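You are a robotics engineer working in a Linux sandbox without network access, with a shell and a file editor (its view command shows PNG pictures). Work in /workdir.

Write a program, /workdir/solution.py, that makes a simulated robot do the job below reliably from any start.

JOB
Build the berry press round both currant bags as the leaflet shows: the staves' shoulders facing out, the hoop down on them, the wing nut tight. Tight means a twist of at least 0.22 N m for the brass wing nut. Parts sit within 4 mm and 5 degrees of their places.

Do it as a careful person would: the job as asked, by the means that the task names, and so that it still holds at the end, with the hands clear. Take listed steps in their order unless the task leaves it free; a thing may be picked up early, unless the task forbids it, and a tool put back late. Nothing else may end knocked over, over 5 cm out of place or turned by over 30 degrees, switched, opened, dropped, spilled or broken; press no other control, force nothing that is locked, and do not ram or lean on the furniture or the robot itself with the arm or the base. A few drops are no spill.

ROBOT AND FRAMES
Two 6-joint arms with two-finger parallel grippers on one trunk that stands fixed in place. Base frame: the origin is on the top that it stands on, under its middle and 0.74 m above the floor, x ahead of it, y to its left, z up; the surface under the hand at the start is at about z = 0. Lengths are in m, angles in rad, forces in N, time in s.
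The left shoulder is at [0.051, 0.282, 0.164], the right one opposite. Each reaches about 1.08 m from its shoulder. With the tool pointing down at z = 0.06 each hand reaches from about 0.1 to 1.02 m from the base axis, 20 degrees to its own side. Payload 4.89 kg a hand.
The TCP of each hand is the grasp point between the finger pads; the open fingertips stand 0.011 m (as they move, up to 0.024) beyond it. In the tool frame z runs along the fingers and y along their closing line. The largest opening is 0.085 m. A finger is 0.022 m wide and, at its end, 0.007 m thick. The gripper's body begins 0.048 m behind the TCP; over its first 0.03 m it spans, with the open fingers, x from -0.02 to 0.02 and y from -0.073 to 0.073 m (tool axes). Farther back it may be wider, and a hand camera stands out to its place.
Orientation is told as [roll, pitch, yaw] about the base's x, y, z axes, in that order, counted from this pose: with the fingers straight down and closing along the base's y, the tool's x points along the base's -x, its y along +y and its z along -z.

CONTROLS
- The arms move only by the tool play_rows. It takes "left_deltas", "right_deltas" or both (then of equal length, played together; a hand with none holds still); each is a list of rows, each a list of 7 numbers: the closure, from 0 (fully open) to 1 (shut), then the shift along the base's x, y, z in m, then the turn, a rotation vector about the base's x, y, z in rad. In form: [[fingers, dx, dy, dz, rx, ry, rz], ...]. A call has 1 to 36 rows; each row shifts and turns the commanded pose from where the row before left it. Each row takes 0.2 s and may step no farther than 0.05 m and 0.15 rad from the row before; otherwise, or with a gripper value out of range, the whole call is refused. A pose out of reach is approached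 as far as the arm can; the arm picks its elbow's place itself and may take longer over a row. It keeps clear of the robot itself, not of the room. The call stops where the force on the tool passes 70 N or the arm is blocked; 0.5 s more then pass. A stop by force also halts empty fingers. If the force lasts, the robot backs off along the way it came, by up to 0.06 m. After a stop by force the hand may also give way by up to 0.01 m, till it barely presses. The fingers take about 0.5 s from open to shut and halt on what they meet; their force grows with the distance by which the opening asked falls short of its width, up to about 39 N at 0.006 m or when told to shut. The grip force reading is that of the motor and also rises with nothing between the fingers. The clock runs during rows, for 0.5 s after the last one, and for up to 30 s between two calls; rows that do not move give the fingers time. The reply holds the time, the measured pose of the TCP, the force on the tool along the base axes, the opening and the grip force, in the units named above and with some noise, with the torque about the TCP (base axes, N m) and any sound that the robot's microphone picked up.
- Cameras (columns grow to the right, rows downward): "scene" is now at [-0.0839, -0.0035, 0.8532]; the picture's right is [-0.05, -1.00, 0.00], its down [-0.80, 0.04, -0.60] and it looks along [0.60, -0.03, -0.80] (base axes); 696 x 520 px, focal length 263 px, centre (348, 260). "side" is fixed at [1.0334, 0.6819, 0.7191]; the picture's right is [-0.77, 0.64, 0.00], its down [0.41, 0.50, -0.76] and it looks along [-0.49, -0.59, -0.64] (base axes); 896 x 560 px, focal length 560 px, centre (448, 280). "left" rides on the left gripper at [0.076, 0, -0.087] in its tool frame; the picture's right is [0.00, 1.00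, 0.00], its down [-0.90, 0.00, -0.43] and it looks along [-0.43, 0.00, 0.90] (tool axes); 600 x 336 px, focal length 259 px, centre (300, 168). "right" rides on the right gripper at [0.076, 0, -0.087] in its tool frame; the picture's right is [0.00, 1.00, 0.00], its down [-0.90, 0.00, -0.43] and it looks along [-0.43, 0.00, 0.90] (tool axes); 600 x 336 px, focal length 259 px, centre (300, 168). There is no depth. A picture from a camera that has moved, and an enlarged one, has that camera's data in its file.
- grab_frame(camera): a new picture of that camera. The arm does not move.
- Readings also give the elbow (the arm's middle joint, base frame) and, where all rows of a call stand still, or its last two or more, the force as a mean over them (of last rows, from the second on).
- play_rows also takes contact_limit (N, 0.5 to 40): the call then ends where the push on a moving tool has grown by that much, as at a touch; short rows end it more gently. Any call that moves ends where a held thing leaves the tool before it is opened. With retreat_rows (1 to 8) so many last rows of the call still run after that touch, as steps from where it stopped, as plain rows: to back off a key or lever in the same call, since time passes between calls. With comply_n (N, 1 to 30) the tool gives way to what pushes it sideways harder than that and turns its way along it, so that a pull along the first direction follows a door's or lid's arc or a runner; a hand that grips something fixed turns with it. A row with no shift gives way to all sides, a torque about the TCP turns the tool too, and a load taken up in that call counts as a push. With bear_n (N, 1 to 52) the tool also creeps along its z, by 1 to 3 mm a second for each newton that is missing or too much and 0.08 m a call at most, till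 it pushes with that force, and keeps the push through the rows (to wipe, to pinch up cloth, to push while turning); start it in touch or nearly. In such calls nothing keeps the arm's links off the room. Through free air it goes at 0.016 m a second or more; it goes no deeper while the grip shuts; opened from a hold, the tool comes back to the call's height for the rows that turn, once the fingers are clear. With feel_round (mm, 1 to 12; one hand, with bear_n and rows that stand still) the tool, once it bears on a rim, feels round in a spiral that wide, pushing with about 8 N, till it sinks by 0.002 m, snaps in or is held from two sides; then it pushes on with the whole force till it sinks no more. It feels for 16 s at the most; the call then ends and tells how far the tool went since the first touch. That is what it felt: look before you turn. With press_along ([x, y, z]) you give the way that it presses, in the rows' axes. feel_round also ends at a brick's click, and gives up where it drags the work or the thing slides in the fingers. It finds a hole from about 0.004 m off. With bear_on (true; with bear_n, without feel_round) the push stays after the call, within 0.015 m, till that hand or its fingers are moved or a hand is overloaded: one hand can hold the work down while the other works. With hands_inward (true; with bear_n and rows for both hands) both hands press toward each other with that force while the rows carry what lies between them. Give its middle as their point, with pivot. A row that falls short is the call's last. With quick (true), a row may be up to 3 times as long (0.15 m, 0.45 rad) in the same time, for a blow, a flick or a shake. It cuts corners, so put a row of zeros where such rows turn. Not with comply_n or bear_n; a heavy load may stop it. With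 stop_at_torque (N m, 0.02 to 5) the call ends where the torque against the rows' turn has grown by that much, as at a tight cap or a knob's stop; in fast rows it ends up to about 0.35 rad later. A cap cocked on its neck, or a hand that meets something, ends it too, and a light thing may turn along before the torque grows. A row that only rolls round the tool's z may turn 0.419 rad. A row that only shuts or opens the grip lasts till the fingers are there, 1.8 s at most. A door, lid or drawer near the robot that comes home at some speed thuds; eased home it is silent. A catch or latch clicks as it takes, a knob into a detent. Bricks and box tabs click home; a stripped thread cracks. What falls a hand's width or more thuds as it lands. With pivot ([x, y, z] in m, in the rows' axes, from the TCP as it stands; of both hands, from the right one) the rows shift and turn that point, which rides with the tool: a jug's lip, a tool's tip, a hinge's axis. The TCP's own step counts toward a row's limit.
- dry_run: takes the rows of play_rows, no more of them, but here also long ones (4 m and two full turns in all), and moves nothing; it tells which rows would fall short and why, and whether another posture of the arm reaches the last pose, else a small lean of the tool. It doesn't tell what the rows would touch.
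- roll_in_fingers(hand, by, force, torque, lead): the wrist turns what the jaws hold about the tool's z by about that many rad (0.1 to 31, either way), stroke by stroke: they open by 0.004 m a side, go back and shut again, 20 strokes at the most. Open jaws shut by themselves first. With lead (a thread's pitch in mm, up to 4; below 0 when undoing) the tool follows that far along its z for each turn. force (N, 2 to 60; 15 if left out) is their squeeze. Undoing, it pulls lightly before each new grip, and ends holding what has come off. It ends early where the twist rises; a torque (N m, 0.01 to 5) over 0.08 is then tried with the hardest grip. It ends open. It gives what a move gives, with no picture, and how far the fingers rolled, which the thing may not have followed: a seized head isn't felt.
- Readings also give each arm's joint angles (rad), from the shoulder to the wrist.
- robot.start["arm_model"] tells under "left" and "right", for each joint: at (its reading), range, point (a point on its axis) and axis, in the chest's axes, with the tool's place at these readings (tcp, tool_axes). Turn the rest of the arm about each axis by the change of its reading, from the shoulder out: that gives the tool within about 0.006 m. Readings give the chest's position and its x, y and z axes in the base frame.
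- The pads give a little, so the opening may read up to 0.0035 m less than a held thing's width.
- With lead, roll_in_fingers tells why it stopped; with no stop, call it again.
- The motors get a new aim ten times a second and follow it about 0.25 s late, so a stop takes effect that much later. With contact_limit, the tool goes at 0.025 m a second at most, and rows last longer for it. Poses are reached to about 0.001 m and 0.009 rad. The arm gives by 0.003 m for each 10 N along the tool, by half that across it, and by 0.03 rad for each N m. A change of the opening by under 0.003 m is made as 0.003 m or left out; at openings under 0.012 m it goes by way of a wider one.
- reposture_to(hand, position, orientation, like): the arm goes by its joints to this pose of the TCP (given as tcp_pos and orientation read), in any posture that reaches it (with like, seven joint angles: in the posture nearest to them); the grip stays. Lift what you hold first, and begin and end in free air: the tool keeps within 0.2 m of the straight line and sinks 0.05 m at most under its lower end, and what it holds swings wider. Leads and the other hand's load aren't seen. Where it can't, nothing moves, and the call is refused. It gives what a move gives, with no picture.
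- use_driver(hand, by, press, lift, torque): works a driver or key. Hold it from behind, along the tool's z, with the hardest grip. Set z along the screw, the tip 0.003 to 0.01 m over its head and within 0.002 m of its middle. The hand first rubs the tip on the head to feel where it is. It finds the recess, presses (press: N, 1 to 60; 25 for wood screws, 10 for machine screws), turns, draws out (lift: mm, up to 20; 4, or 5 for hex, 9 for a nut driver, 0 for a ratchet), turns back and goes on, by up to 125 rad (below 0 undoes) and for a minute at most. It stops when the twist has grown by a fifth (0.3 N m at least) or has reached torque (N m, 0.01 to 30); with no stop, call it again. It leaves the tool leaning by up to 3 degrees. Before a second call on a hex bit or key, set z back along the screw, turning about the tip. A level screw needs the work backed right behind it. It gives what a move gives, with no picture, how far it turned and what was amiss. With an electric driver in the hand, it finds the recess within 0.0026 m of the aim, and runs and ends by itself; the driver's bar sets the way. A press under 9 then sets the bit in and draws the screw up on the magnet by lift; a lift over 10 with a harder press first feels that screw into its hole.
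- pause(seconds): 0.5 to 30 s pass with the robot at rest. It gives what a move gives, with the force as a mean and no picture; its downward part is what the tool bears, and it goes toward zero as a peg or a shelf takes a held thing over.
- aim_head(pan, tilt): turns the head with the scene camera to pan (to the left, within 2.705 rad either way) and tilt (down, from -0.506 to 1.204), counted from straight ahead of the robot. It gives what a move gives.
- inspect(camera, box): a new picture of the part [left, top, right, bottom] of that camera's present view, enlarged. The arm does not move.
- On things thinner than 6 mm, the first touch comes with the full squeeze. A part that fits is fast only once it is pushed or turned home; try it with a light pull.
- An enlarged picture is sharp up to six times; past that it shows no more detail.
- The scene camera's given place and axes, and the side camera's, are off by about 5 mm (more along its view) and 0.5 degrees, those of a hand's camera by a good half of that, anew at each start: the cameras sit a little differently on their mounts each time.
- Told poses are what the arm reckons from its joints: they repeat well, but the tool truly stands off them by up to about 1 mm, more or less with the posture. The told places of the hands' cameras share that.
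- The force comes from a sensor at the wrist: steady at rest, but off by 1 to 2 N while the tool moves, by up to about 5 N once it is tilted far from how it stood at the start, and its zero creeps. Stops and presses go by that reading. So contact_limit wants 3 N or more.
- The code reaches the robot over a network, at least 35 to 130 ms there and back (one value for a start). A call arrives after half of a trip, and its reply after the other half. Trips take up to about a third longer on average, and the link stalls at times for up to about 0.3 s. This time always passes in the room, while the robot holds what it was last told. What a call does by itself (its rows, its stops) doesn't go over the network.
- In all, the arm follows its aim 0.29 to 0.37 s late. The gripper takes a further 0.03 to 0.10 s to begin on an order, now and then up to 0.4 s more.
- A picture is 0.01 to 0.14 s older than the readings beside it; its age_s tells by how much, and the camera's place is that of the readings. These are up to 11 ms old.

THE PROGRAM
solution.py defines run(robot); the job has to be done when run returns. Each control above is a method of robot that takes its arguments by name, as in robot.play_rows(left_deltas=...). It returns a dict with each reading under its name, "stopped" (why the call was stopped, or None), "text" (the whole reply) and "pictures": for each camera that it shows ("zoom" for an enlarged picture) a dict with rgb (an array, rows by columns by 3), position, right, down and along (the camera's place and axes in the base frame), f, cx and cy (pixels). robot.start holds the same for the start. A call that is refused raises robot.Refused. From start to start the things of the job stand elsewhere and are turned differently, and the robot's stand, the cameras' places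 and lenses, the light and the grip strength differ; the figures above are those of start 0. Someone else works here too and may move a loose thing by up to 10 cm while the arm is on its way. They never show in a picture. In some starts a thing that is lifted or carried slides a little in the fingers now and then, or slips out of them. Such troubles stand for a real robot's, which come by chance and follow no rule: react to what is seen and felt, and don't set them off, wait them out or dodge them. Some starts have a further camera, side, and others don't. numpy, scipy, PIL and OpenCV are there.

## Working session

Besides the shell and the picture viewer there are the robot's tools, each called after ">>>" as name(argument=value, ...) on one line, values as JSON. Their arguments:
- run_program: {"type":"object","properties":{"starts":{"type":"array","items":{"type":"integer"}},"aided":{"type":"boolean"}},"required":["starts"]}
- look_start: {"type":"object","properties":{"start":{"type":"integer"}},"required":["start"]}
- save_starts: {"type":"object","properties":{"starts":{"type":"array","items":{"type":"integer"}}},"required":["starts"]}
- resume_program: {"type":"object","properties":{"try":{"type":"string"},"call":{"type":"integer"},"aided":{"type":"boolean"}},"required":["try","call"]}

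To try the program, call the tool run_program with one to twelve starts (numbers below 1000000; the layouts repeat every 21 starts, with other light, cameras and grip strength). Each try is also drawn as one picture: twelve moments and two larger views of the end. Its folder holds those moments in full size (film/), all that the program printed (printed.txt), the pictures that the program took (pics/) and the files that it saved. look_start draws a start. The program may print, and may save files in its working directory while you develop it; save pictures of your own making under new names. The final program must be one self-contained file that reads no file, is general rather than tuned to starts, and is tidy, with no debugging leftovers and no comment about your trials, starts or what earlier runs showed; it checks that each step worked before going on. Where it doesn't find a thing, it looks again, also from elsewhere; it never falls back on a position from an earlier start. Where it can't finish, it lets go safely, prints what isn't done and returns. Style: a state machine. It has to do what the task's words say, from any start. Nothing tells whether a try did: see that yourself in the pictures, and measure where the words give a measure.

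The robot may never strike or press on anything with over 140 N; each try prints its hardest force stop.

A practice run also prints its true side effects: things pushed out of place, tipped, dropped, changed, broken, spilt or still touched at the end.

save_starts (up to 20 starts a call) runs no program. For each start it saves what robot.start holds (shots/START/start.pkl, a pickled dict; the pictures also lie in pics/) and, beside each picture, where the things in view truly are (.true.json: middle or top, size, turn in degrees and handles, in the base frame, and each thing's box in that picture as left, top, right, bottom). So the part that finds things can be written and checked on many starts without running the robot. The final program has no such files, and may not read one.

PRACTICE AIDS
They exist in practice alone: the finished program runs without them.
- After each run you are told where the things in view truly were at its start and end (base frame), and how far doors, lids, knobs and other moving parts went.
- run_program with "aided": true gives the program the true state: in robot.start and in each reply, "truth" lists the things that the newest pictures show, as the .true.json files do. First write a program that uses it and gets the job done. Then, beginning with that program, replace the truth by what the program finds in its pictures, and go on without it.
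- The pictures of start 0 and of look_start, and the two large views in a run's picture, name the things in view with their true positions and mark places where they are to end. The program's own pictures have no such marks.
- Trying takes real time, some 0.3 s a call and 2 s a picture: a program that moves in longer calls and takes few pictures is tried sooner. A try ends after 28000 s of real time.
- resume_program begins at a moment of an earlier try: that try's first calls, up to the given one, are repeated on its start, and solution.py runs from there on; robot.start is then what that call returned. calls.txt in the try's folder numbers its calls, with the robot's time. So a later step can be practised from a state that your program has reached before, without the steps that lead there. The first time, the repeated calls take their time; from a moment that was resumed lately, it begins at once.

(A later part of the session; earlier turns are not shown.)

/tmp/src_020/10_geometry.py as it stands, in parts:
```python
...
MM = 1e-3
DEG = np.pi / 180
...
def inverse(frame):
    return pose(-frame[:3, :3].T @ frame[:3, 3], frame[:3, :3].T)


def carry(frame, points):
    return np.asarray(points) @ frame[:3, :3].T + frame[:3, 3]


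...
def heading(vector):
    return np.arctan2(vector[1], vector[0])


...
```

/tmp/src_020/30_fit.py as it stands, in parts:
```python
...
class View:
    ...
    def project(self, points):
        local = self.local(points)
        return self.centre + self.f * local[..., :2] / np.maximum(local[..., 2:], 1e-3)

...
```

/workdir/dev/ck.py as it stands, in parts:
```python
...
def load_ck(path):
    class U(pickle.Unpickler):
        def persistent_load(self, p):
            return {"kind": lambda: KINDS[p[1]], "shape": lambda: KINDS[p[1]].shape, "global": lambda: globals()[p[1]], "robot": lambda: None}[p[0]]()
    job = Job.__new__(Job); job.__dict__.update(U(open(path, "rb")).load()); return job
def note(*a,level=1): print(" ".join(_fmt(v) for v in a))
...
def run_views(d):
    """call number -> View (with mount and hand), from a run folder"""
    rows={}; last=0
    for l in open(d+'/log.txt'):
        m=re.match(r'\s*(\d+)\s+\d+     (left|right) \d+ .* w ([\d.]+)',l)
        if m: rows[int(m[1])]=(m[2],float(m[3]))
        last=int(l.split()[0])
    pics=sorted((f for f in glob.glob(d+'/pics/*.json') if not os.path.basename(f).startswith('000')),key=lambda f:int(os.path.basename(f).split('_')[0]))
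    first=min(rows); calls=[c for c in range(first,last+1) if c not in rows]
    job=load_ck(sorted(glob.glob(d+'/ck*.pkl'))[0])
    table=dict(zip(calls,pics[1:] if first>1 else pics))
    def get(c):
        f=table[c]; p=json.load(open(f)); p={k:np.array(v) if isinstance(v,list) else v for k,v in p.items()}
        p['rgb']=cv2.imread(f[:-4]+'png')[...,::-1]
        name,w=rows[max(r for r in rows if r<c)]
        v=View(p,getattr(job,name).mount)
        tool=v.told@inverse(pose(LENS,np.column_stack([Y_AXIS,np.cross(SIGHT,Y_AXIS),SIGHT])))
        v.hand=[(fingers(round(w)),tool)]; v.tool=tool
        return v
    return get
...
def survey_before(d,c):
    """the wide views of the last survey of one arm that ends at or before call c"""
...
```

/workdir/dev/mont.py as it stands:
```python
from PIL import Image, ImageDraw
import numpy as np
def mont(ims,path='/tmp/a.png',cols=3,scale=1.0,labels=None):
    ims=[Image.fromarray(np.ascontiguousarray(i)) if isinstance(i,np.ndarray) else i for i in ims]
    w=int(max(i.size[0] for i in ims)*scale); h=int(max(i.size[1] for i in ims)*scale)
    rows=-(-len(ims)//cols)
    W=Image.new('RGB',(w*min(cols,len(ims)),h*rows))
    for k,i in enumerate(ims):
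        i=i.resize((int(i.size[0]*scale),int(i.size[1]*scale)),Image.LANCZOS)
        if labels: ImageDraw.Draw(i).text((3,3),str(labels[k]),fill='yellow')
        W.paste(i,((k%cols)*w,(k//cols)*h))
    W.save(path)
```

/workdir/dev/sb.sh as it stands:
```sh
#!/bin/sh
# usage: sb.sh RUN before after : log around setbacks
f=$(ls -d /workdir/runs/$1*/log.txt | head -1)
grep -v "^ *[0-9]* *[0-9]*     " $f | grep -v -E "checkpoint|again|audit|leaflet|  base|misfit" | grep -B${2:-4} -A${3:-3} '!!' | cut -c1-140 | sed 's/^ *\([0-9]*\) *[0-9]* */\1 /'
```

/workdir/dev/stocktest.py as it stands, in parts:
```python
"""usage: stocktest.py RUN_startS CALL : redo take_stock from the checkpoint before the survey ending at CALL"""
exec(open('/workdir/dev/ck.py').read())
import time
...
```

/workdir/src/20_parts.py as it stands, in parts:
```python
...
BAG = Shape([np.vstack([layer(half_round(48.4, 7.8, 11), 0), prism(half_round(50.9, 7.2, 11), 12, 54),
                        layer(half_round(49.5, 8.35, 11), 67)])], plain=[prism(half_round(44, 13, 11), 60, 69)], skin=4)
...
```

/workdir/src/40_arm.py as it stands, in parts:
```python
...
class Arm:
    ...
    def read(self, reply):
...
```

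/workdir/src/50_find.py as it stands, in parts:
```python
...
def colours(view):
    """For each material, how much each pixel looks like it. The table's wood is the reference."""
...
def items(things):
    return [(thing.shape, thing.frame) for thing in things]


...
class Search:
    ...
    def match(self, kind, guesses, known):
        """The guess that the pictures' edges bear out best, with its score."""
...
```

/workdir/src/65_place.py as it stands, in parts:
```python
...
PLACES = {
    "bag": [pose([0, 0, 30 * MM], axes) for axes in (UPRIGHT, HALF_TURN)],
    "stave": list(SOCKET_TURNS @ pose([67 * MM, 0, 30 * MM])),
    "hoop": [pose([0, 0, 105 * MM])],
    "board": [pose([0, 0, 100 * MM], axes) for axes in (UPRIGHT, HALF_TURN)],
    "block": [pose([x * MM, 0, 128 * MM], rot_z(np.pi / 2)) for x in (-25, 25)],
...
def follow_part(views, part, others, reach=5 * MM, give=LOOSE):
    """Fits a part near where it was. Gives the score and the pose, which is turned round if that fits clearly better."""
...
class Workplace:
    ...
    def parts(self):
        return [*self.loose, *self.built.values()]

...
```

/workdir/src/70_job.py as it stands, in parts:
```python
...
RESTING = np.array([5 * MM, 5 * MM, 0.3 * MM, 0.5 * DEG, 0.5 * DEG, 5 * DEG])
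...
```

```bash
cd /workdir && cat > /tmp/t.py <<'EOF'
exec(open('/workdir/dev/ck.py').read())
kind=sys.argv[1]
for d in sorted(glob.glob('/workdir/runs/03[03]_*')):
    L=open(d+'/log.txt').read().splitlines()
    cks=sorted(glob.glob(d+'/ck[0-9][0-9][0-9][0-9].pkl'))
    for i,l in enumerate(L):
        m=re.search(r'== '+kind+r' (\d)',l)
        if not m: continue
        c=int(l.split()[0]); seg=[]
        for k in L[i+1:]:
            if '==' in k or '!!' in k: break
            seg.append(k)
        ih=[k for k in seg if 'in hand' in k]; lo=[k for k in seg if 'lowered' in k]
        if not lo or not any('misfit' in k for k in seg): continue
        nx=[b for b in cks if int(os.path.basename(b)[2:6])>c][0]; j=load_ck(nx); p=j.part; t=j.transfer
        tool=t.goal@t.grasp.frame; err=(p.middle-carry(t.goal,p.shape.middle))
        seen=[k for k in seg if ' seen ' in k]
        note(os.path.basename(d)[4:],'lean',round(np.arcsin(tool[2,0])/DEG),'gx',round(t.grasp.frame[0,3]/MM),'err part',err@t.goal[:3,:3]/MM*np.sign(t.goal[:3,0]@tool[:3,0]),'| hand',ih[-1].split('in hand')[1][:60],'| low',np.array(eval(lo[-1].split('lowered ')[1].split(']')[0].replace(' ',',')+']'))@tool[:3,:3],'tilt',seen[1].split('tilt')[1])
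EOF
python3 /tmp/t.py block
```

```text
start30 lean -15 gx -28 err part [0.441 0.713 0.322] | hand  0.764 0.768 [-1 0.7 -0.7] [-1 0.3 -0.2] 23.9 | low [0.03 -0.309 -0.518] tilt  0.575 z 6.74
start30 lean 10 gx 34 err part [0.439 -0.712 -0.356] | hand  0.766 0.724 [0.133 -0.494 0.162] [-0.194 0.205 0.087] 23.9 | low [0.12 0.511 -0.256] tilt  0.461 z 8.31
start31 lean 0 gx -31 err part [-1 -0.2 -0] | hand  0.641 0.606 [-0.633 0.623 0.673] [0.349 0.108 0.746] 24 | low [-0.136 -0.399 -0.323] tilt  0.283 z 8.1
start31 lean 0 gx -31 err part [-0.548 -0.237 -0.327] | hand  0.816 0.778 [1.5 -0.9 1] [0.068 0.577 -0.264] 24 | low [-0.9 0.2 0.5] tilt  0.789 z 8.19
start32 lean -15 gx -28 err part [1.2 -0.6 -0.1] | hand  0.73 0.777 [-3.6 -0.7 1.7] [0.141 0.493 0.376] 24.1 | low [0.623 0.244 -0.06] tilt  9.15 z 0.442
start32 lean 0 gx -31 err part [1.6 -0.1 0.2] | hand  0.734 0.787 [-2.8 -0.4 2.1] [-0.9 -1.9 -0.3] 24.1 | low [0.8 0.7 1.6] tilt  0.933 z 7.5
start36 lean 15 gx 28 err part [0.208 0.122 0.069] | hand  0.759 0.736 [0.5 1.1 0.9] [0.354 0.067 0.61] 24 | low [-0.244 -0.284 0.453] tilt  10 z -0.645
start36 lean 15 gx 36 err part [1.1 0.4 -0.3] | hand  0.753 0.76 [-1.9 1.9 0.2] [0.3 2.8 0.2] 24 | low [0.7 0.2 0.9] tilt  9.2 z -0.3
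start37 lean -10 gx 30 err part [1 -0.5 0.1] | hand  0.749 0.733 [-0.9 0.7 0.4] [-0.668 -0.091 0.47] 24 | low [0.756 -0.052 0.411] tilt  0.384 z 7.9
start37 lean -15 gx -28 err part [0.7 -1.4 0.7] | hand  0.791 0.746 [-0.4 -1.3 0.8] [-0.182 -0.688 0.169] 24 | low [0.4 1.1 -0] tilt  12.9 z -0.397
start38 lean -15 gx -28 err part [-0.211 -0.424 0.415] | hand  0.842 0.797 [-1.3 -1.2 0.3] [-0.345 -0.176 -0.064] 23.9 | low [-0.22 0.081 -0.506] tilt  0.639 z 7.6
start38 lean -15 gx -28 err part [1.4 0.4 -0.1] | hand  0.75 0.79 [-2.1 -1.3 0.4] [-0.8 0.3 0] 23.9 | low [1 -0.5 -0.2] tilt  0.823 z 7.57
start39 lean 0 gx -31 err part [-0.039 -0.19 0.052] | hand  0.739 0.688 [-0.357 -0.211 0.512] [-0.351 0.204 -0.083] 23. | low [-0.237 0.379 -0.213] tilt  0.906 z 8.54
start39 lean 0 gx -31 err part [2.6 -0.1 0.6] | hand  0.722 0.762 [-3.2 -0.8 2.5] [0.2 -1.2 -0.2] 23.9 | low [1.2 -0 1.8] tilt  0.0795 z 8.22
start42 lean 15 gx 28 err part [-0.3 -1 0.1] | hand  0.75 0.754 [-1.7 -0.7 -0.5] [1.6 2.1 0.3] 24 | low [-0.1 1.2 -0.3] tilt  8.15 z -0.293
start42 lean 0 gx 31 err part [0.474 -0.167 0.246] | hand  0.837 0.793 [-0.7 -1 -0.8] [-0.311 -0.024 -0.179] 24 | low [0.639 0.398 -0.053] tilt  0.753 z -1.21
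start43 lean 0 gx -31 err part [0.365 -0.004 0.2] | hand  0.805 0.75 [-1.2 0.5 0.3] [0.488 -0.126 -0.304] 24 | low [-0.2 0 1.1] tilt  0.649 z 7.01
start43 lean 0 gx -31 err part [1.2 0.2 -0.1] | hand  0.804 0.762 [-0.5 0.5 0.9] [-0.311 -0.244 0.073] 24 | low [0.4 0.2 0.9] tilt  0.188 z 7.64
start45 lean -20 gx -30 err part [-1.4 2.1 0.7] | hand  0.617 0.664 [0 2.6 -2.7] [-0.6 -0.8 -2.2] 24 | low [-0.9 0.1 -3.1] tilt  9.87 z -0.165
start45 lean 0 gx -31 err part [0.692 0.115 0.466] | hand  0.805 0.766 [-0.1 1.4 0.3] [-0.132 0.344 -0.197] 24 | low [0.359 0.034 -0.079] tilt  0.492 z 7.81
start46 lean 0 gx -31 err part [0.476 -0.123 0.591] | hand  0.791 0.767 [-0.5 -2.1 0.9] [-0.446 -0.611 -0.058] 24 | low [0 0.2 0.9] tilt  0.424 z 8.22
start46 lean 0 gx -31 err part [-0.1 -1 0.3] | hand  0.797 0.758 [0.9 1 0] [0.168 -0.044 -0.317] 24 | low [-0.516 0.495 -0.411] tilt  0.424 z 8.29
start47 lean 0 gx -31 err part [1.8 -0.4 1.2] | hand  0.764 0.787 [-2 0.8 2.6] [0.7 -1.3 0.3] 24.1 | low [0.6 0.1 2.1] tilt  0.413 z 8.01
start47 lean 0 gx -31 err part [2.1 0.1 -0.2] | hand  0.769 0.79 [-2.2 0.9 2.9] [0.2 -1.8 0.2] 24.1 | low [0.3 0 2.8] tilt  22.2 z 0.386
start48 lean 15 gx 28 err part [0.017 -0.675 -0.096] | hand  0.757 0.731 [-0.6 1 -0.2] [0.503 0.175 0.032] 24 | low [0.261 0.603 -0.017] tilt  9.17 z -0.21
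start48 lean -10 gx -34 err part [-0.578 0.015 0.503] | hand  0.769 0.766 [-0.7 1.1 -0.5] [0.269 -0.085 -0.262] 24 | low [0.391 -0.084 -0.064] tilt  0.491 z 7.17
```

```bash
cd /workdir && cat > dev/bagtrack.py <<'EOF'
exec(open('/workdir/dev/ck.py').read())
for a in sys.argv[1:]:
  for d in sorted(glob.glob('/workdir/runs/'+a+'*')):
    L=open(d+'/log.txt').read().splitlines(); get=run_views(d)
    cks=sorted(glob.glob(d+'/ck[0-9][0-9][0-9][0-9].pkl')); out=[]; last=0
    for b in cks:
        j=load_ck(b); n=len(j.built); c=int(os.path.basename(b)[2:6])
        if n==last or n not in (1,2,4,8,12,13): last=n; continue
        last=n
        base=[int(l.split()[0]) for l in L if re.match(r'\s*\d+\s+\d+   base ',l) and c-12<int(l.split()[0])<=c]
        views=[get(k) for k in base[-1:]]+([get(c)] if n<3 else [])
        s=f' n{n}'
        for key,p in j.built.items():
            if key[0]=='bag':
                sc,f=follow_part(views,p,j.parts(),3*MM,RESTING); loc=inverse(j.base.frame@PLACES['bag'][key[1]])@f
                dd=carry(loc,BAG.middle)-BAG.middle
                s+=f'({dd[0]*1e3:+.1f},{dd[1]*1e3:+.1f},{heading(loc[:,0])/DEG:+.1f})'
        out.append(s)
    print(os.path.basename(d)[4:],''.join(out),flush=True)
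EOF
python3 dev/bagtrack.py 033 030
```

```text
start39  n1(+0.2,+1.2,-0.3) n2(+0.3,+1.4,+1.3)(-0.9,-0.4,+0.0) n4(+0.2,+0.8,+1.2)(-0.8,+0.5,+0.5) n8(-0.5,+1.7,+1.2)(-0.2,-0.8,+0.4) n12(-0.5,+2.3,+1.2)(-0.6,-0.9,+0.7) n13(+1.9,+2.2,+0.3)(-1.2,-1.1,+0.0)
start42  n1(+0.2,-0.0,-0.0) n2(+1.0,+0.6,+1.4)(-1.8,+0.7,-0.6) n4(+1.1,+1.4,-0.4)(-1.2,+0.7,-0.8) n8(+1.2,-0.2,+1.4)(-1.4,-0.4,+0.1) n12(+1.3,+0.4,+1.1)(-1.4,+0.4,-1.7) n13(+1.0,+1.0,+1.0)(-1.6,+0.6,-1.7)
start43  n1(-0.7,-0.6,-0.1) n2(-0.5,-0.1,-1.5)(+1.0,+2.5,-0.6) n4(+0.5,+0.8,-1.4)(+1.6,+2.9,-1.1) n8(-1.4,+0.8,-1.6)(+1.8,+2.4,-0.9) n12(-1.4,+0.4,-1.9)(+1.8,+1.8,+0.1) n13(-2.0,-0.1,-0.2)(+2.3,+2.3,-0.9)
start45  n1(-0.0,+0.7,-3.7) n2(+0.2,+0.4,-5.4)(-0.3,-0.1,-0.1) n4(+0.1,+1.4,-4.3)(-0.6,-1.6,-0.3) n8(+0.7,+1.1,-4.7)(-0.8,-0.3,+0.2) n12(-0.1,+0.3,-3.9)(+0.2,+0.1,-1.2) n13(-0.2,+0.2,-5.2)(+0.3,-0.2,-0.3)
start46  n1(-0.8,-0.7,-0.8) n2(-0.5,+0.6,-3.7)(-0.7,+0.5,-0.5) n4(-1.4,+1.0,-3.5)(-0.4,+0.4,-0.3) n8(-2.1,+1.8,-3.6)(+0.0,-0.3,+0.1) n12(-1.3,+2.0,-4.0)(+0.1,-0.2,-0.5) n13(+0.1,+1.5,-4.3)(-0.9,-0.5,-0.3)
start47  n1(-0.0,+0.4,+0.4) n2(+1.1,+1.0,+2.2)(-1.0,+0.7,-0.6) n4(+0.7,+1.3,+2.9)(-0.1,+0.9,-2.0) n8(+0.2,+0.1,+3.3)(+0.3,-0.2,-0.3) n12(-0.5,+0.5,+2.7)(-1.1,-0.8,+0.0) n13(-0.8,+0.7,+2.6)(+0.0,+0.5,-0.4)
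start48  n1(-0.1,+0.4,-0.9) n2(-0.3,+0.9,-2.1)(+0.8,-0.0,+0.3) n4(+0.5,+1.4,-2.4)(+0.5,-0.3,-0.8) n8(-1.2,+1.5,-2.6)(+1.3,-0.3,+0.3) n12(-0.8,+0.5,-2.4)(+1.0,-0.6,+0.5) n13(-1.1,+0.8,-2.1)(+1.6,-0.4,+0.4)
start30  n1(+0.4,+0.3,-0.2) n2(+1.0,+1.3,-2.9)(+1.4,-0.2,+0.1) n4(-0.2,+2.7,-1.6)(+3.0,-0.6,+0.4) n8(+1.4,+1.0,-2.9)(+2.3,-2.5,+0.4) n12(+1.0,+2.0,-2.8)(+1.5,-1.3,-0.2) n13(+1.1,+1.9,-3.2)(+0.9,-1.0,+0.2)
start31  n1(+1.3,-0.2,-0.1) n2(+3.6,+0.7,+0.8)(+0.0,+1.2,-0.2) n4(+2.7,+1.0,+3.3)(-0.4,+1.6,+1.3) n8(+1.8,-0.9,+3.6)(+2.0,+0.3,-0.5) n12(+1.9,+2.1,+0.6)(+1.3,+0.6,-0.6) n13(+2.1,+1.5,+2.6)(+1.5,+0.4,-2.1)
start32  n1(-0.2,-0.2,-0.9) n2(-0.1,+0.6,-2.8)(+0.2,+1.4,-0.0) n4(-0.3,+1.3,-2.6)(+0.9,+2.1,+0.2) n8(-0.5,+1.0,-2.7)(+0.4,+1.4,+0.2) n12(-0.6,+0.8,-2.6)(+0.0,+1.2,+0.2) n13(+0.0,+1.2,-2.9)(+0.2,+1.5,-0.7)
start33  n1(+1.5,-0.1,-0.0) n2(+2.1,+2.1,+1.4)(-1.1,+0.8,-0.8) n4(+1.9,+1.5,+1.1)(-0.7,+1.0,-0.9) n8(-0.2,+1.7,+2.3)(+0.7,+0.7,-1.5)
start36  n1(-1.1,-0.1,-0.2) n2(-1.6,+0.9,+1.1)(-0.7,-0.2,-0.3) n4(-1.0,+1.5,+0.3)(+0.4,-0.1,-0.1) n8(-0.8,+0.4,+1.4)(-1.1,-1.7,+0.7) n12(-0.3,+0.7,+1.4)(-3.3,+0.2,+2.7) n13(-0.9,-0.4,+0.0)(-0.4,+0.5,-0.5)
start37  n1(+0.0,+0.4,-2.7) n2(+0.1,-0.4,-2.9)(+1.1,-0.1,+0.9) n4(-1.1,+0.8,-2.4)(+2.7,-0.3,+0.8) n8(-0.6,+0.8,-2.5)(+2.3,-2.2,+1.2) n12(-0.1,+0.1,-4.0)(+1.3,+0.1,+0.9) n13(-0.3,-0.9,-3.6)(+3.2,+0.0,-0.6)
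start38  n1(+1.1,+0.6,-0.2) n2(+2.1,+0.4,+0.7)(-0.3,+1.8,-1.0) n4(+1.7,+0.9,+0.9)(+0.8,+2.6,-1.3) n8(+1.1,+0.0,+1.5)(+1.0,+0.8,-1.0) n12(+1.3,+0.8,+0.9)(+0.3,+1.6,-0.1) n13(+0.2,+1.0,+0.9)(+0.7,+2.3,-1.4)
```

```bash
cd /workdir && cat > dev/misfits.py <<'EOF'
import re,glob,sys,collections,numpy as np
C=collections.defaultdict(list)
for f in sorted(sum((glob.glob(f'/workdir/runs/{r}_start*/log.txt') for r in sys.argv[1:]),[])):
    kind=None; ph=''
    for l in open(f):
        m=re.search(r'== (\w+) (\w+)',l)
        if m: kind=m[1]; ph='pick'
        if 'lowered' in l: ph='put'
        m=re.search(r'misfit (\S+) (\S+)',l)
        if m and ph=='put': C[kind].append((float(m[1]),float(m[2])))
        m=re.search(r'(review|final) (\w+) \d (\S+) (\S+) (\S+)',l)
        if m: C[m[1]+' '+m[2]].append((float(m[4]),float(m[5]),float(m[3])))
for k in sorted(C):
    a=np.array(C[k]); print(k,len(a),'mm',np.round(np.percentile(a[:,0],[50,75,90,97,100]),1),'deg',np.round(np.percentile(a[:,1],[50,75,90,97,100]),1),*(('score',np.round(np.percentile(a[:,2],[0,10,50]),2)) if a.shape[1]>2 else ()))
EOF
python3 dev/misfits.py 029 030 033; dev/sb.sh 033_start47 6 6 | head -40;  grep -E "search bag|stock" runs/033_start47/log.txt | head -24
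```

```text
bag 42 mm [1.8 2.2 2.5 2.9 3.2] deg [0.6 0.8 1.5 2.9 3.1]
block 40 mm [0.9 1.3 1.9 2.4 2.8] deg [0.5 0.6 0.8 0.9 2.8]
board 40 mm [0.8 1.1 1.6 1.8 2. ] deg [0.3 0.4 0.6 0.8 1.1]
final block 38 mm [1.5 2.1 2.6 3.  3.5] deg [0.7 0.9 1.  1.4 3.3] score [0.57 0.62 0.68]
final board 38 mm [1.1 1.4 2.  2.1 2.3] deg [0.5 0.6 0.7 1.2 1.3] score [0.58 0.63 0.69]
final hoop 19 mm [0.9 1.  1.1 1.2 1.3] deg [0.5 0.7 1.  1.3 1.5] score [0.66 0.69 0.75]
final plate 19 mm [0.8 1.  1.3 1.3 1.4] deg [0.6 0.8 0.9 1.  1.1] score [0.67 0.69 0.75]
hoop 20 mm [0.7 0.9 1.1 1.3 1.6] deg [0.4 0.5 0.9 1.2 1.3]
plate 20 mm [0.9 1.1 1.2 1.2 1.2] deg [0.3 0.4 0.5 0.5 0.6]
stave 209 mm [0.8 1.  1.4 1.7 2. ] deg [0.4 0.6 0.8 1.  1.7]
133 seen 0.64 newest 0.64 [0.621 0.376 -0.087] 1.17 tilt 0.801 z 10.8
136 seen 0.665 newest 0.735 [-0 -0.6 -2.2] 0.716 tilt 0.431 z 8.56
139 gripped -0.5 28 [0.1 -0.6 0.2]
142 in hand 0.844 0.799 [0.598 0.49 0.171] [-0.8 0.1 -0.5] 41.5
146 lowered [0.2 -0.1 1.1] [-0.3 -1.4 -1.7] [0.27 -0.08 0] True
153 seen 0.759 newest 0.645 [0.7 0.5 1.2] 0.477 tilt 0.258 z 31
153 !! Setback no bag is in sight
181 stock right missing {}
181 == bag 1 right [0.552 -0.101 0.045] merit 0.135 16 3 give 0 t 262.7
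184 seen 0.634 newest 0.634 [0.8 -0.4 -0.2] 1.23 tilt 0.7 z 9.7
187 seen 0.69 newest 0.675 [-0.5 0.5 -1.2] 0.308 tilt 0.806 z 8.38
190 gripped 0.2 27.7 [-0.2 -0.9 0.7]
194 in hand 0.64 0.604 [-0.109 -0.387 -0.113] [0.357 -0.243 -0.015] 42.2
  41    50       search bag False 0.596 0.517 0.608
  41    51       search bag False 0.591 0.441 0.26
  41    53       search bag False 0.565 0.441 0.26
  41    55       search bag False 0.468 0.185 0.36
  41    56       search bag False 0.444 0.441 0.26
  41    58       search bag False 0.349 0.146 0.22
  41    59       search bag False 0.337 0.185 0.36
  41    60       search bag False 0.331 0.146 0.22
  41    75       search bag True 0.588 0.441 0.284
  41    76       search bag True 0.565 0.441 0.284
  41    76       search bag True 0.468 0.221 0.371
  41    77       search bag True 0.459 0.31 0.258
  41    78       search bag True 0.457 0.35 0.233
  41    79       search bag True 0.444 0.441 0.284
  41    79       search bag True 0.421 0.383 0.29
  41    80 stock right missing {'bag': 1, 'hoop': 1, 'board': 2, 'block': 2, 'nut': 1}
  79   131 stock left missing {'bag': 1}
 104   154       search bag False 0.558 0.209 0.247
 104   154       search bag False 0.507 0.0995 0.337
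 104   155       search bag False 0.477 0.222 0.247
 104   156       search bag False 0.462 0.222 0.247
 104   157       search bag False 0.423 0.0849 0.209
 104   158       search bag False 0.421 0.209 0.294
 104   158       search bag False 0.312 0.0849 0.209
```

```bash
cd /workdir && cat > /tmp/t.py <<'EOF'
exec(open('/workdir/dev/ck.py').read())
d='/workdir/runs/033_start47'; side,views=survey_before(d,25); print(side,len(views))
get=run_views(d); L=open(d+'/log.txt').read().splitlines(); print('\n'.join(l[:120] for l in L[:22] if 'right' in l or 'route' in l or 'base' in l))
j=load_ck(d+'/ck0181.pkl'); p=j.part if j.part in j.loose else next(p for p in j.loose if p.kind.name=='bag')
p=next(p for p in j.loose if p.kind.name=='bag')
ims=[]
for c in (25,104):
    side,views=survey_before(d,c)
    for v in views:
        u,w=v.project(p.middle).astype(int); m=colours(v)['muslin']
        im=np.pad(v.rgb,((200,200),(200,200),(0,0)))[w+90:w+310,u+90:u+310]; mm=np.pad((m*255).astype(np.uint8),200)[w+90:w+310,u+90:u+310]
        if im.shape[:2]==(220,220): ims.append(np.vstack([im,np.dstack([mm]*3)]))
    sc=follow_part(views,p,[q for q in j.loose]); print(c,sc[0])
cv2.imwrite('/tmp/a.png',np.hstack(ims)[...,::-1])
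EOF
python3 /tmp/t.py
```

```text
right 4
   2     2     right 4 {} at [466.5 -89.4 400.0] roll -0.426 F [-0.3 -0.8 0] T [0.12 -0.05 -0.01] w 85.3 None
   5     5     right 15 {} at [491.9 -531.5 400.7] roll 0.667 F [0 0.2 0.5] T [0 0 0.01] w 85.3 None
  10     8     right 10 {} at [376.0 -328.1 413.4] roll 0.159 F [0.7 -1 0.3] T [0.14 0.07 -0.02] w 85.3 None
  15    14     right 7 {} at [492.4 -299.7 396.3] roll 0.0252 F [0 -0.6 -0.1] T [0.07 -0.01 -0.01] w 85.3 None
  20    16     right 7 {} at [594.0 -327.3 387.6] roll 0.0721 F [0.9 0.1 0] T [-0.03 0.15 0.01] w 85.3 None
  25    19     right 11 {} at [491.7 -69.1 400.4] roll -0.567 F [0.7 0.7 -0.4] T [-0.11 0.11 -0.01] w 85.3 None
  29    23 base 0.781 [0.457 0.08] 19.5
  30    24     right 9 {} at [487.5 79.5 278.7] roll -0.524 F [1.3 -0.5 0] T [0.06 0.18 -0.03] w 85.3 None
  32    26     right 7 {} at [396.4 79.7 297.2] roll -0.733 F [0.8 -0.5 0] T [0.09 0.11 0] w 85.3 None
  34    28     right 17 {} at [458.6 11.5 299.3] roll 0.902 F [-1.3 -0.1 -0.1] T [0.03 -0.18 0.01] w 85.3 None
  36    30     right 12 {} at [516.5 101.1 293.1] roll 1.7 F [-0.6 -0.9 0.3] T [0.12 -0.11 0.02] w 85.3 None
  38    33     right 34 {} at [462.5 125.7 293.8] roll -2.1 F [0.7 -0.7 0.2] T [0.11 0.1 -0.01] w 85.3 None
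  40    35     right 20 {} at [541.1 12.3 279.6] roll -0.145 F [0.2 0.4 0.5] T [-0.07 0 0.05] w 85.3 None
  41    37 mount right 6 [-2.6 -0.6 0.1] [0.165 0.234 -0.052] 0.877 [0.454 0.08] 91.5
25 0.7121091203192961
104 0.6208913720257564
```

View /tmp/a.png

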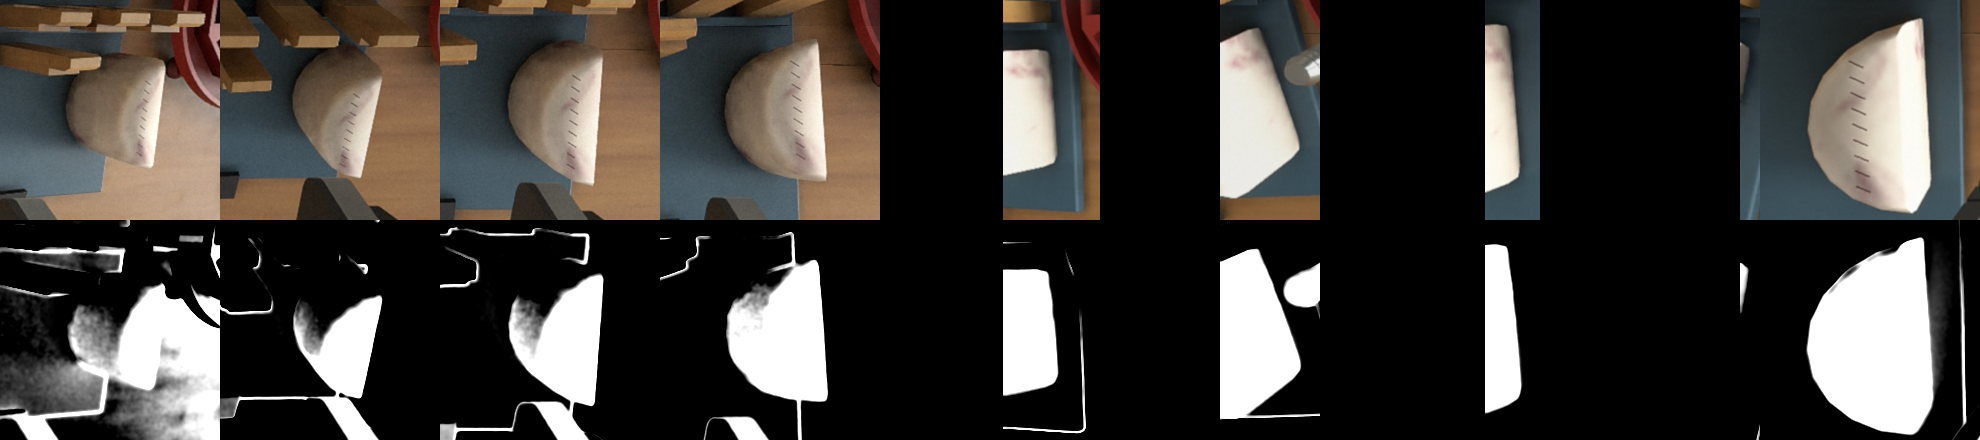

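```bash
cd /workdir; wc -l src/*.py; cat src/65_place.py
```

```text
   255 src/10_geometry.py
    72 src/20_parts.py
   237 src/30_fit.py
   176 src/40_arm.py
   126 src/45_room.py
   275 src/50_find.py
   318 src/60_plan.py
   286 src/65_place.py
   584 src/70_job.py
  2329 total


# ---------------------------------------------------------------- the workplace

SOCKET_TURNS = np.array([pose(axes=rot_z(k * 36 * DEG)) for k in range(10)])
PLACES = {
    "bag": [pose([0, 0, 30 * MM], axes) for axes in (UPRIGHT, HALF_TURN)],
    "stave": list(SOCKET_TURNS @ pose([67 * MM, 0, 30 * MM])),
    "hoop": [pose([0, 0, 105 * MM])],
    "board": [pose([0, 0, 100 * MM], axes) for axes in (UPRIGHT, HALF_TURN)],
    "block": [pose([x * MM, 0, 128 * MM], rot_z(np.pi / 2)) for x in (-25, 25)],
    "plate": [pose([0, 0, 152 * MM])],
    "nut": [pose([0, 0, 170 * MM])]}

UNSEEN = Thing(Shape([box(300, 750, -700, 700, 0, 200)], spacing=200, skin=30), np.eye(4))
SURVEY = [(0.44, 0.56, 0.42), (0.30, 0.33, 0.32), (0.44, 0.30, 0.30), (0.57, 0.33, 0.32), (0.44, 0.04, 0.18)]
ELSEWHERE = [(0, 0, 0, 0.54), (0.04, -0.05, -0.05, 0.5), (0.02, 0.05, 0.04, 0.42), (0.06, -0.1, 0, 0.5)]
ROUND_BASE = [(0, 0, 0), (-0.13, 0, 0), (0, 0.14, -1.5), (0.12, 0, -2.4), (0, -0.11, 1.4), (0.08, 0.1, 0)]
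SETTLED = np.array([20 * MM, 20 * MM, 0.3 * MM, 0.1 * DEG, 0.1 * DEG, 20 * DEG])


class Setback(Exception):
    """A step did not go as planned. The job frees the hand, looks round and carries on from what it sees."""


class Stuck(Exception):
    """The job cannot go on."""


def follow_part(views, part, others, reach=5 * MM, give=LOOSE):
    """Fits a part near where it was. Gives the score and the pose, which is turned round if that fits clearly better."""
    def fitted(guess, doubt=0.0):
        frame = fit(views, part.shape, guess, others, reaches=(2.5, 1.5, 1, 1), give=give)
        return edge_score(views, part.shape, frame, others) - doubt, frame

    others = neighbours(part, others)
    slid = slide(views, part.shape, part.frame, square_grid(reach, 1.25 * MM), 0.8 * MM, others)[1]
    best = max(fitted(part.frame), fitted(slid), key=first)
    return max([best, *(fitted(guess, 0.06) for guess in look_alikes(part.shape, best[1]))], key=first)


def along_rib(views, frame):
    """Of the ten turns at which the base's sockets fit, the one at which its rib and its spout fit too."""
    return max(frame @ SOCKET_TURNS, key=lambda option: slide(views, RIB_AND_SPOUT, option, square_grid(2 * MM, MM), MM)[0])


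class Workplace:
    """What is known of the table, and the ways to look at it and to move over it."""

    def __init__(self, robot):
        self.robot = robot
        self.left, self.right = Arm(robot, "left"), Arm(robot, "right")
        self.left.other, self.right.other = self.right, self.left
        self.behind = Thing(BEHIND, np.eye(4))
        self.leaflet = self.base = self.cloth = None
        self.mats, self.loose, self.built = {}, [], {}
        self.arm, self.part, self.held = self.right, None, None
        self.rounds = 0

    # ------------------------------------------------------------ what is known

    def parts(self):
        return [*self.loose, *self.built.values()]

    def missing(self, name):
        return KINDS[name].count - sum(part.kind.name == name for part in self.parts())

    def things(self, but=None):
        things = [self.behind, self.leaflet, self.base, self.cloth, *self.mats.values(), *self.parts()]
        return [thing for thing in things if thing is not None and thing is not but] + [UNSEEN] * (len(self.mats) < 2)

    def ground(self, give=0.0):
        return Ground(self.things(but=self.part if self.held is not None else None), give)

    def move_base(self, frame):
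        frame = pose([*frame[:2, 3], 0], rot_z(heading(frame[:, 0])))
        for part in self.built.values():
            part.frame = frame @ inverse(self.base.frame) @ part.frame
        self.base.frame = frame

    def forget(self, part):
        self.loose = [other for other in self.loose if other is not part]

    def open_slots(self, name):
        return [slot for slot in range(len(PLACES[name])) if (name, slot) not in self.built]

    def misfit(self, part, slot):
        """How far a part is from a place: distance and angle."""
        place = self.base.frame @ PLACES[part.kind.name][slot]
        angle = min(apart(part.frame, place @ pose(axes=twin))[1] for twin in part.kind.twins)
        return np.linalg.norm(part.middle - carry(place, part.shape.middle)), angle

    # ------------------------------------------------------------ moving about

    def points(self, arm):
        load = [carry(self.held, self.part.shape.skin)] if self.held is not None and arm is self.arm else []
        return np.vstack([hand_points(arm.width), *load])

    def try_to_go(self, arm, end, give=0.0):
        frames = route(arm, self.ground(give), arm.pose, end, self.points(arm))
        if frames is None:
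            note("no route", arm.name, end[:3, 3])  # dev
            return False
        stopped = arm.follow(frames)
        if stopped or apart(arm.pose, end)[0] > 8 * MM:
            raise Setback(f"the {arm.name} arm did not arrive: {stopped}")
        return True

    def go(self, arm, *ends):
        """Goes to the first of the poses to which there is a way."""
        for end in ends:
            there = np.dot(apart(arm.pose, end), (1, 0.2)) < 3 * MM
            if there or self.try_to_go(arm, end) or self.try_to_go(arm, end, BOLD):
                return
        raise Setback(f"there is no way for the {arm.name} arm")

    def raised(self, arm, tool, least=0.0):
        """The pose over `tool` from which the hand and its load can travel."""
        return shifted(tool, UP * max(least, self.ground().depth(carry(tool, self.points(arm)), TRAVEL_MARGIN)))

    def clear_away(self, arm):
        """Makes way for an arm: the other one goes to its parking place."""
        if apart(arm.other.pose, arm.other.parking)[0] > 0.01:
            self.go(arm.other, arm.other.parking, arm.other.waiting)

    def stand_by(self):
        for arm in (self.arm, self.arm.other):
            self.go(arm, arm.waiting)

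    # ------------------------------------------------------------ the leaflet

    def find_leaflet(self):
        """Finds the leaflet's stand in the head's picture. It keeps its known place while the arms hide it."""
        view = View(self.robot.grab_frame(camera="scene")["pictures"]["scene"])
        shifts = square_grid(0.17, 5 * MM)
        slid = sorted((slide([view], LEAFLET, pose([0.27, 0, 0], rot_z(angle * DEG)), shifts, 4 * MM)
                       for angle in range(-20, 21, 2)), key=first, reverse=True)
        fits = [fit([view], LEAFLET, frame, reaches=(8, 5, 3, 3), give=FLAT) for _, frame in slid[:4]]
        if self.leaflet is None or slid[0][0] > FOUND:
            self.leaflet = Thing(LEAFLET, max(fits, key=lambda frame: edge_score([view], LEAFLET, frame)), soft=0)
        note("leaflet", slid[0][0], self.leaflet.frame[:2, 3], heading(self.leaflet.frame[:, 0]) / DEG)  # dev

    def leaflet_grips(self, shift):
        """The arms and their poses on the leaflet's top edge that serve for a shift, the freest first."""
        frame, behind, options = self.leaflet.frame, Ground([self.behind]), []
        down = unit(frame[:3, :3] @ [143, 0, -267.5])
        for arm, along, lean in itertools.product((self.left, self.right), np.arange(0, 0.191, 0.01), range(-30, 31, 10)):
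            closing = arm.side * unit(np.cross(down, frame[:3, 1]))
            approach = np.cos(lean * DEG) * down - arm.side * np.sin(lean * DEG) * frame[:3, 1]
            grip = pose(carry(frame, [-0.144, arm.side * along, 0.267]) + 5 * MM * down,
                        np.column_stack([np.cross(closing, approach), closing, approach]))
            tools = np.array([shifted(grip, share * shift - back * down) for share in (0, 1) for back in (0, 0.05)])
            if arm.side * (2 * frame[1, 3] + shift[1]) <= 0.02 and arm_room(arm, tools, behind, arm.other.pose).min() > 0:
                room = (behind.distance(posture(arm.side, tools)[1]) - BALLS).min()
                options.append((room - abs(lean) * 0.1 * MM, arm, grip, tools[1]))
        return [option[1:] for option in sorted(options, key=first, reverse=True)[:20]]

    def drag_leaflet(self, shift):
        """Takes the leaflet's stand by its top edge and shifts it. Tells whether an arm had a way to do so."""
        self.stand_by()
        for arm, grip, backed in self.leaflet_grips(shift):
            if self.try_to_go(arm, backed):
                self.arm = arm
                arm.set_width(0.05)
                arm.move(grip, 0.08, contact_limit=8)
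                arm.set_width(0)
                arm.move(shifted(arm.pose, shift), 0.05, contact_limit=15)
                self.leaflet.frame = shifted(self.leaflet.frame, (arm.pose - grip)[:3, 3] * [1, 1, 0])
                arm.set_width(0.04)
                arm.move(shifted(arm.pose, (backed - grip)[:3, 3]), 0.1)
                self.go(arm, arm.waiting)
                return True
        return False

    def slide_leaflet(self, goal):
        """Slides the leaflet's stand to a place, in stages where no grip serves for the whole way."""
        for _ in range(5):
            shift = goal - self.leaflet.frame[:3, 3]
            if np.linalg.norm(shift) < 12 * MM or not any(self.drag_leaflet(share * shift) for share in (1, 0.5, 0.25)):
                break
            self.find_leaflet()

    # ------------------------------------------------------------ looking round

    def survey_views(self, arm):
        """Views of an arm's side of the table, from other places in each round."""
        self.clear_away(arm)
        views = []
        for x, y, aim in SURVEY:
            *shift, ahead = ELSEWHERE[self.rounds % len(ELSEWHERE)]
            eye = (np.array([x, y, 0.5]) + shift) * [1, arm.side, 1]
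            if self.try_to_go(arm, looking(eye, [ahead, arm.side * aim, 0])):
                if arm.width < 0.08:
                    arm.set_width(WIDEST)
                views.append(arm.wide_view())
        if len(views) < 2:
            raise Setback(f"the {arm.name} arm cannot look round")
        return views

    def basket(self):
        """The base with the staves that stand in it."""
        return Group([(BASE, np.eye(4)), *((STAVE, PLACES[name][slot]) for name, slot in self.built if name == "stave")])

    def refit_base(self, views, reach=5 * MM):
        """Fits the base near where it was. Tells whether it is there."""
        score, frame = follow_part(views, Thing(self.basket(), self.base.frame), self.parts(), reach, SETTLED)
        note("  base", score, (frame - self.base.frame)[:3, 3] / MM, wrap(heading(frame[:, 0]) - heading(self.base.frame[:, 0])) / DEG)  # dev
        if score > STILL_THERE:
            self.move_base(frame)
        return score > STILL_THERE

    def find_base(self, views):
        if self.base is not None and self.refit_base(views[-3:], 10 * MM):
            return
        score, frame = locate(views[-3:], self.basket(), pose([0.48, 0, 0]), 0.2, range(0, 360 if self.built else 36, 6))
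        note("base", score, frame[:2, 3], heading(frame[:, 0]) / DEG)  # dev
        if score < 0.25:
            raise Setback("the press's base is not in sight")
        if self.built:
            self.move_base(min(frame @ SOCKET_TURNS, key=lambda frame: apart(frame, self.base.frame)[1]))
        else:
            self.base = Thing(BASE, along_rib(views, frame))

    def calibrate_camera(self, arm, views):
        """Finds how the camera sits on its mount, from views all round the base."""
        middle = self.base.frame[:3, 3] + 0.06 * UP
        close = [arm.view((125, 70, 475, 266)) for x, y, swing in ROUND_BASE
                 if self.try_to_go(arm, looking(middle + [x, arm.side * y, 0.33], middle, arm.side * swing))]
        frame, mount = calibrate(close + views[-3:], BASE, self.base.frame)
        note("mount", arm.name, len(close), mount[:3, 3] / MM, turn_vector(mount[:3, :3]) / DEG, edge_score(close, BASE, frame), frame[:2, 3], heading(frame[:, 0]) / DEG)  # dev
        if edge_score(close, BASE, frame) < 0.6:
            self.base = None
            raise Setback("the press's base does not look as it should")
        self.move_base(frame if self.built else along_rib(close, frame))
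        arm.mount = mount
        for view in views:
            view.camera = view.told @ mount

    def find_nut_on_spindle(self, views):
        """Counts the nut as built in if it sits on the spindle, at any height and turn."""
        place, heights = self.base.frame @ PLACES["nut"][0], np.outer(np.arange(-2, 18) * MM, UP)
        frame = max((slide(views, NUT, place @ pose(axes=rot_z(angle * DEG)), heights, MM) for angle in range(0, 180, 5)), key=first)[1]
        frame = fit(views, NUT, frame, reaches=(2, 1.5, 1), give=SETTLED)
        note("  nut on spindle", edge_score(views, NUT, frame), (frame - place)[:3, 3] / MM)  # dev
        if edge_score(views, NUT, frame) > FOUND:
            self.loose = [part for part in self.loose if part.shape is not NUT]
            self.built["nut", 0] = Part(KINDS["nut"], frame)

    def audit(self, views):
        """Counts the parts of the latest step as loose if the views don't show them in their places."""
        if not self.open_slots("plate"):
            self.find_nut_on_spindle(views)
        latest = next((name for name in reversed(KINDS) if len(self.open_slots(name)) < KINDS[name].count), None)
        for (name, slot), part in list(self.built.items()):
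            if name == latest and name != "nut":
                score, frame = follow_part(views, part, self.parts(), 2.5 * MM, SETTLED)
                distance, angle = self.misfit(Part(part.kind, frame), slot)
                note("  audit", name, slot, score, distance / MM, angle / DEG)  # dev
                if score < 0.3 or distance > 4 * MM or angle > 5 * DEG:
                    part.frame = frame
                    self.loose.append(self.built.pop((name, slot)))

    def take_stock(self, arm, views):
        """Finds the mat, the loose parts and the cloth on an arm's side of the table."""
        usual = ("bag", "stave", "plate") if arm is self.right else ("nut", "hoop", "board", "block")
        names = KINDS if len(self.mats) == 2 else usual
        shape = TRAY if arm is self.left else RACK
        self.mats[arm.name] = Thing(shape, locate(views, shape, pose([0.51, 0.31 * arm.side, 0]), 0.16, range(-14, 15, 2))[1])
        for part in [part for part in self.loose if part.middle[1] * arm.side > -0.05]:
            score, part.frame = follow_part(views, part, self.parts())
            note("  again", part.kind.name, score, level=2)  # dev
            if score < STILL_THERE:
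                self.forget(part)
        middle = self.mats[arm.name].frame[1, 3] - arm.side * MAT_SIDE
        low, high = sorted((middle + arm.side * (TABLE_SIDE + 0.02), middle - arm.side * 0.14))
        search = Search(views, [0.16, low, -8 * MM], [TABLE_FRONT, high, 0.22 if self.built else 0.12], middle)
        for wide, name in itertools.product((False, True), names):
            if self.missing(name):
                self.loose += search.find(KINDS[name], self.missing(name), self.things(), wide)
        for part in self.loose:
            if part.middle[1] * arm.side > -0.05:
                search.reconsider(part, self.things(but=part))
        if arm is self.right:
            self.cloth = search.cloth(self.things(but=self.cloth))
        note("stock", arm.name, "missing", {name: self.missing(name) for name in KINDS if self.missing(name)})  # dev
        show("stock", views[len(views) // 2], [self.base, self.mats[arm.name], *self.parts(), *filter(None, [self.cloth])])  # dev
```

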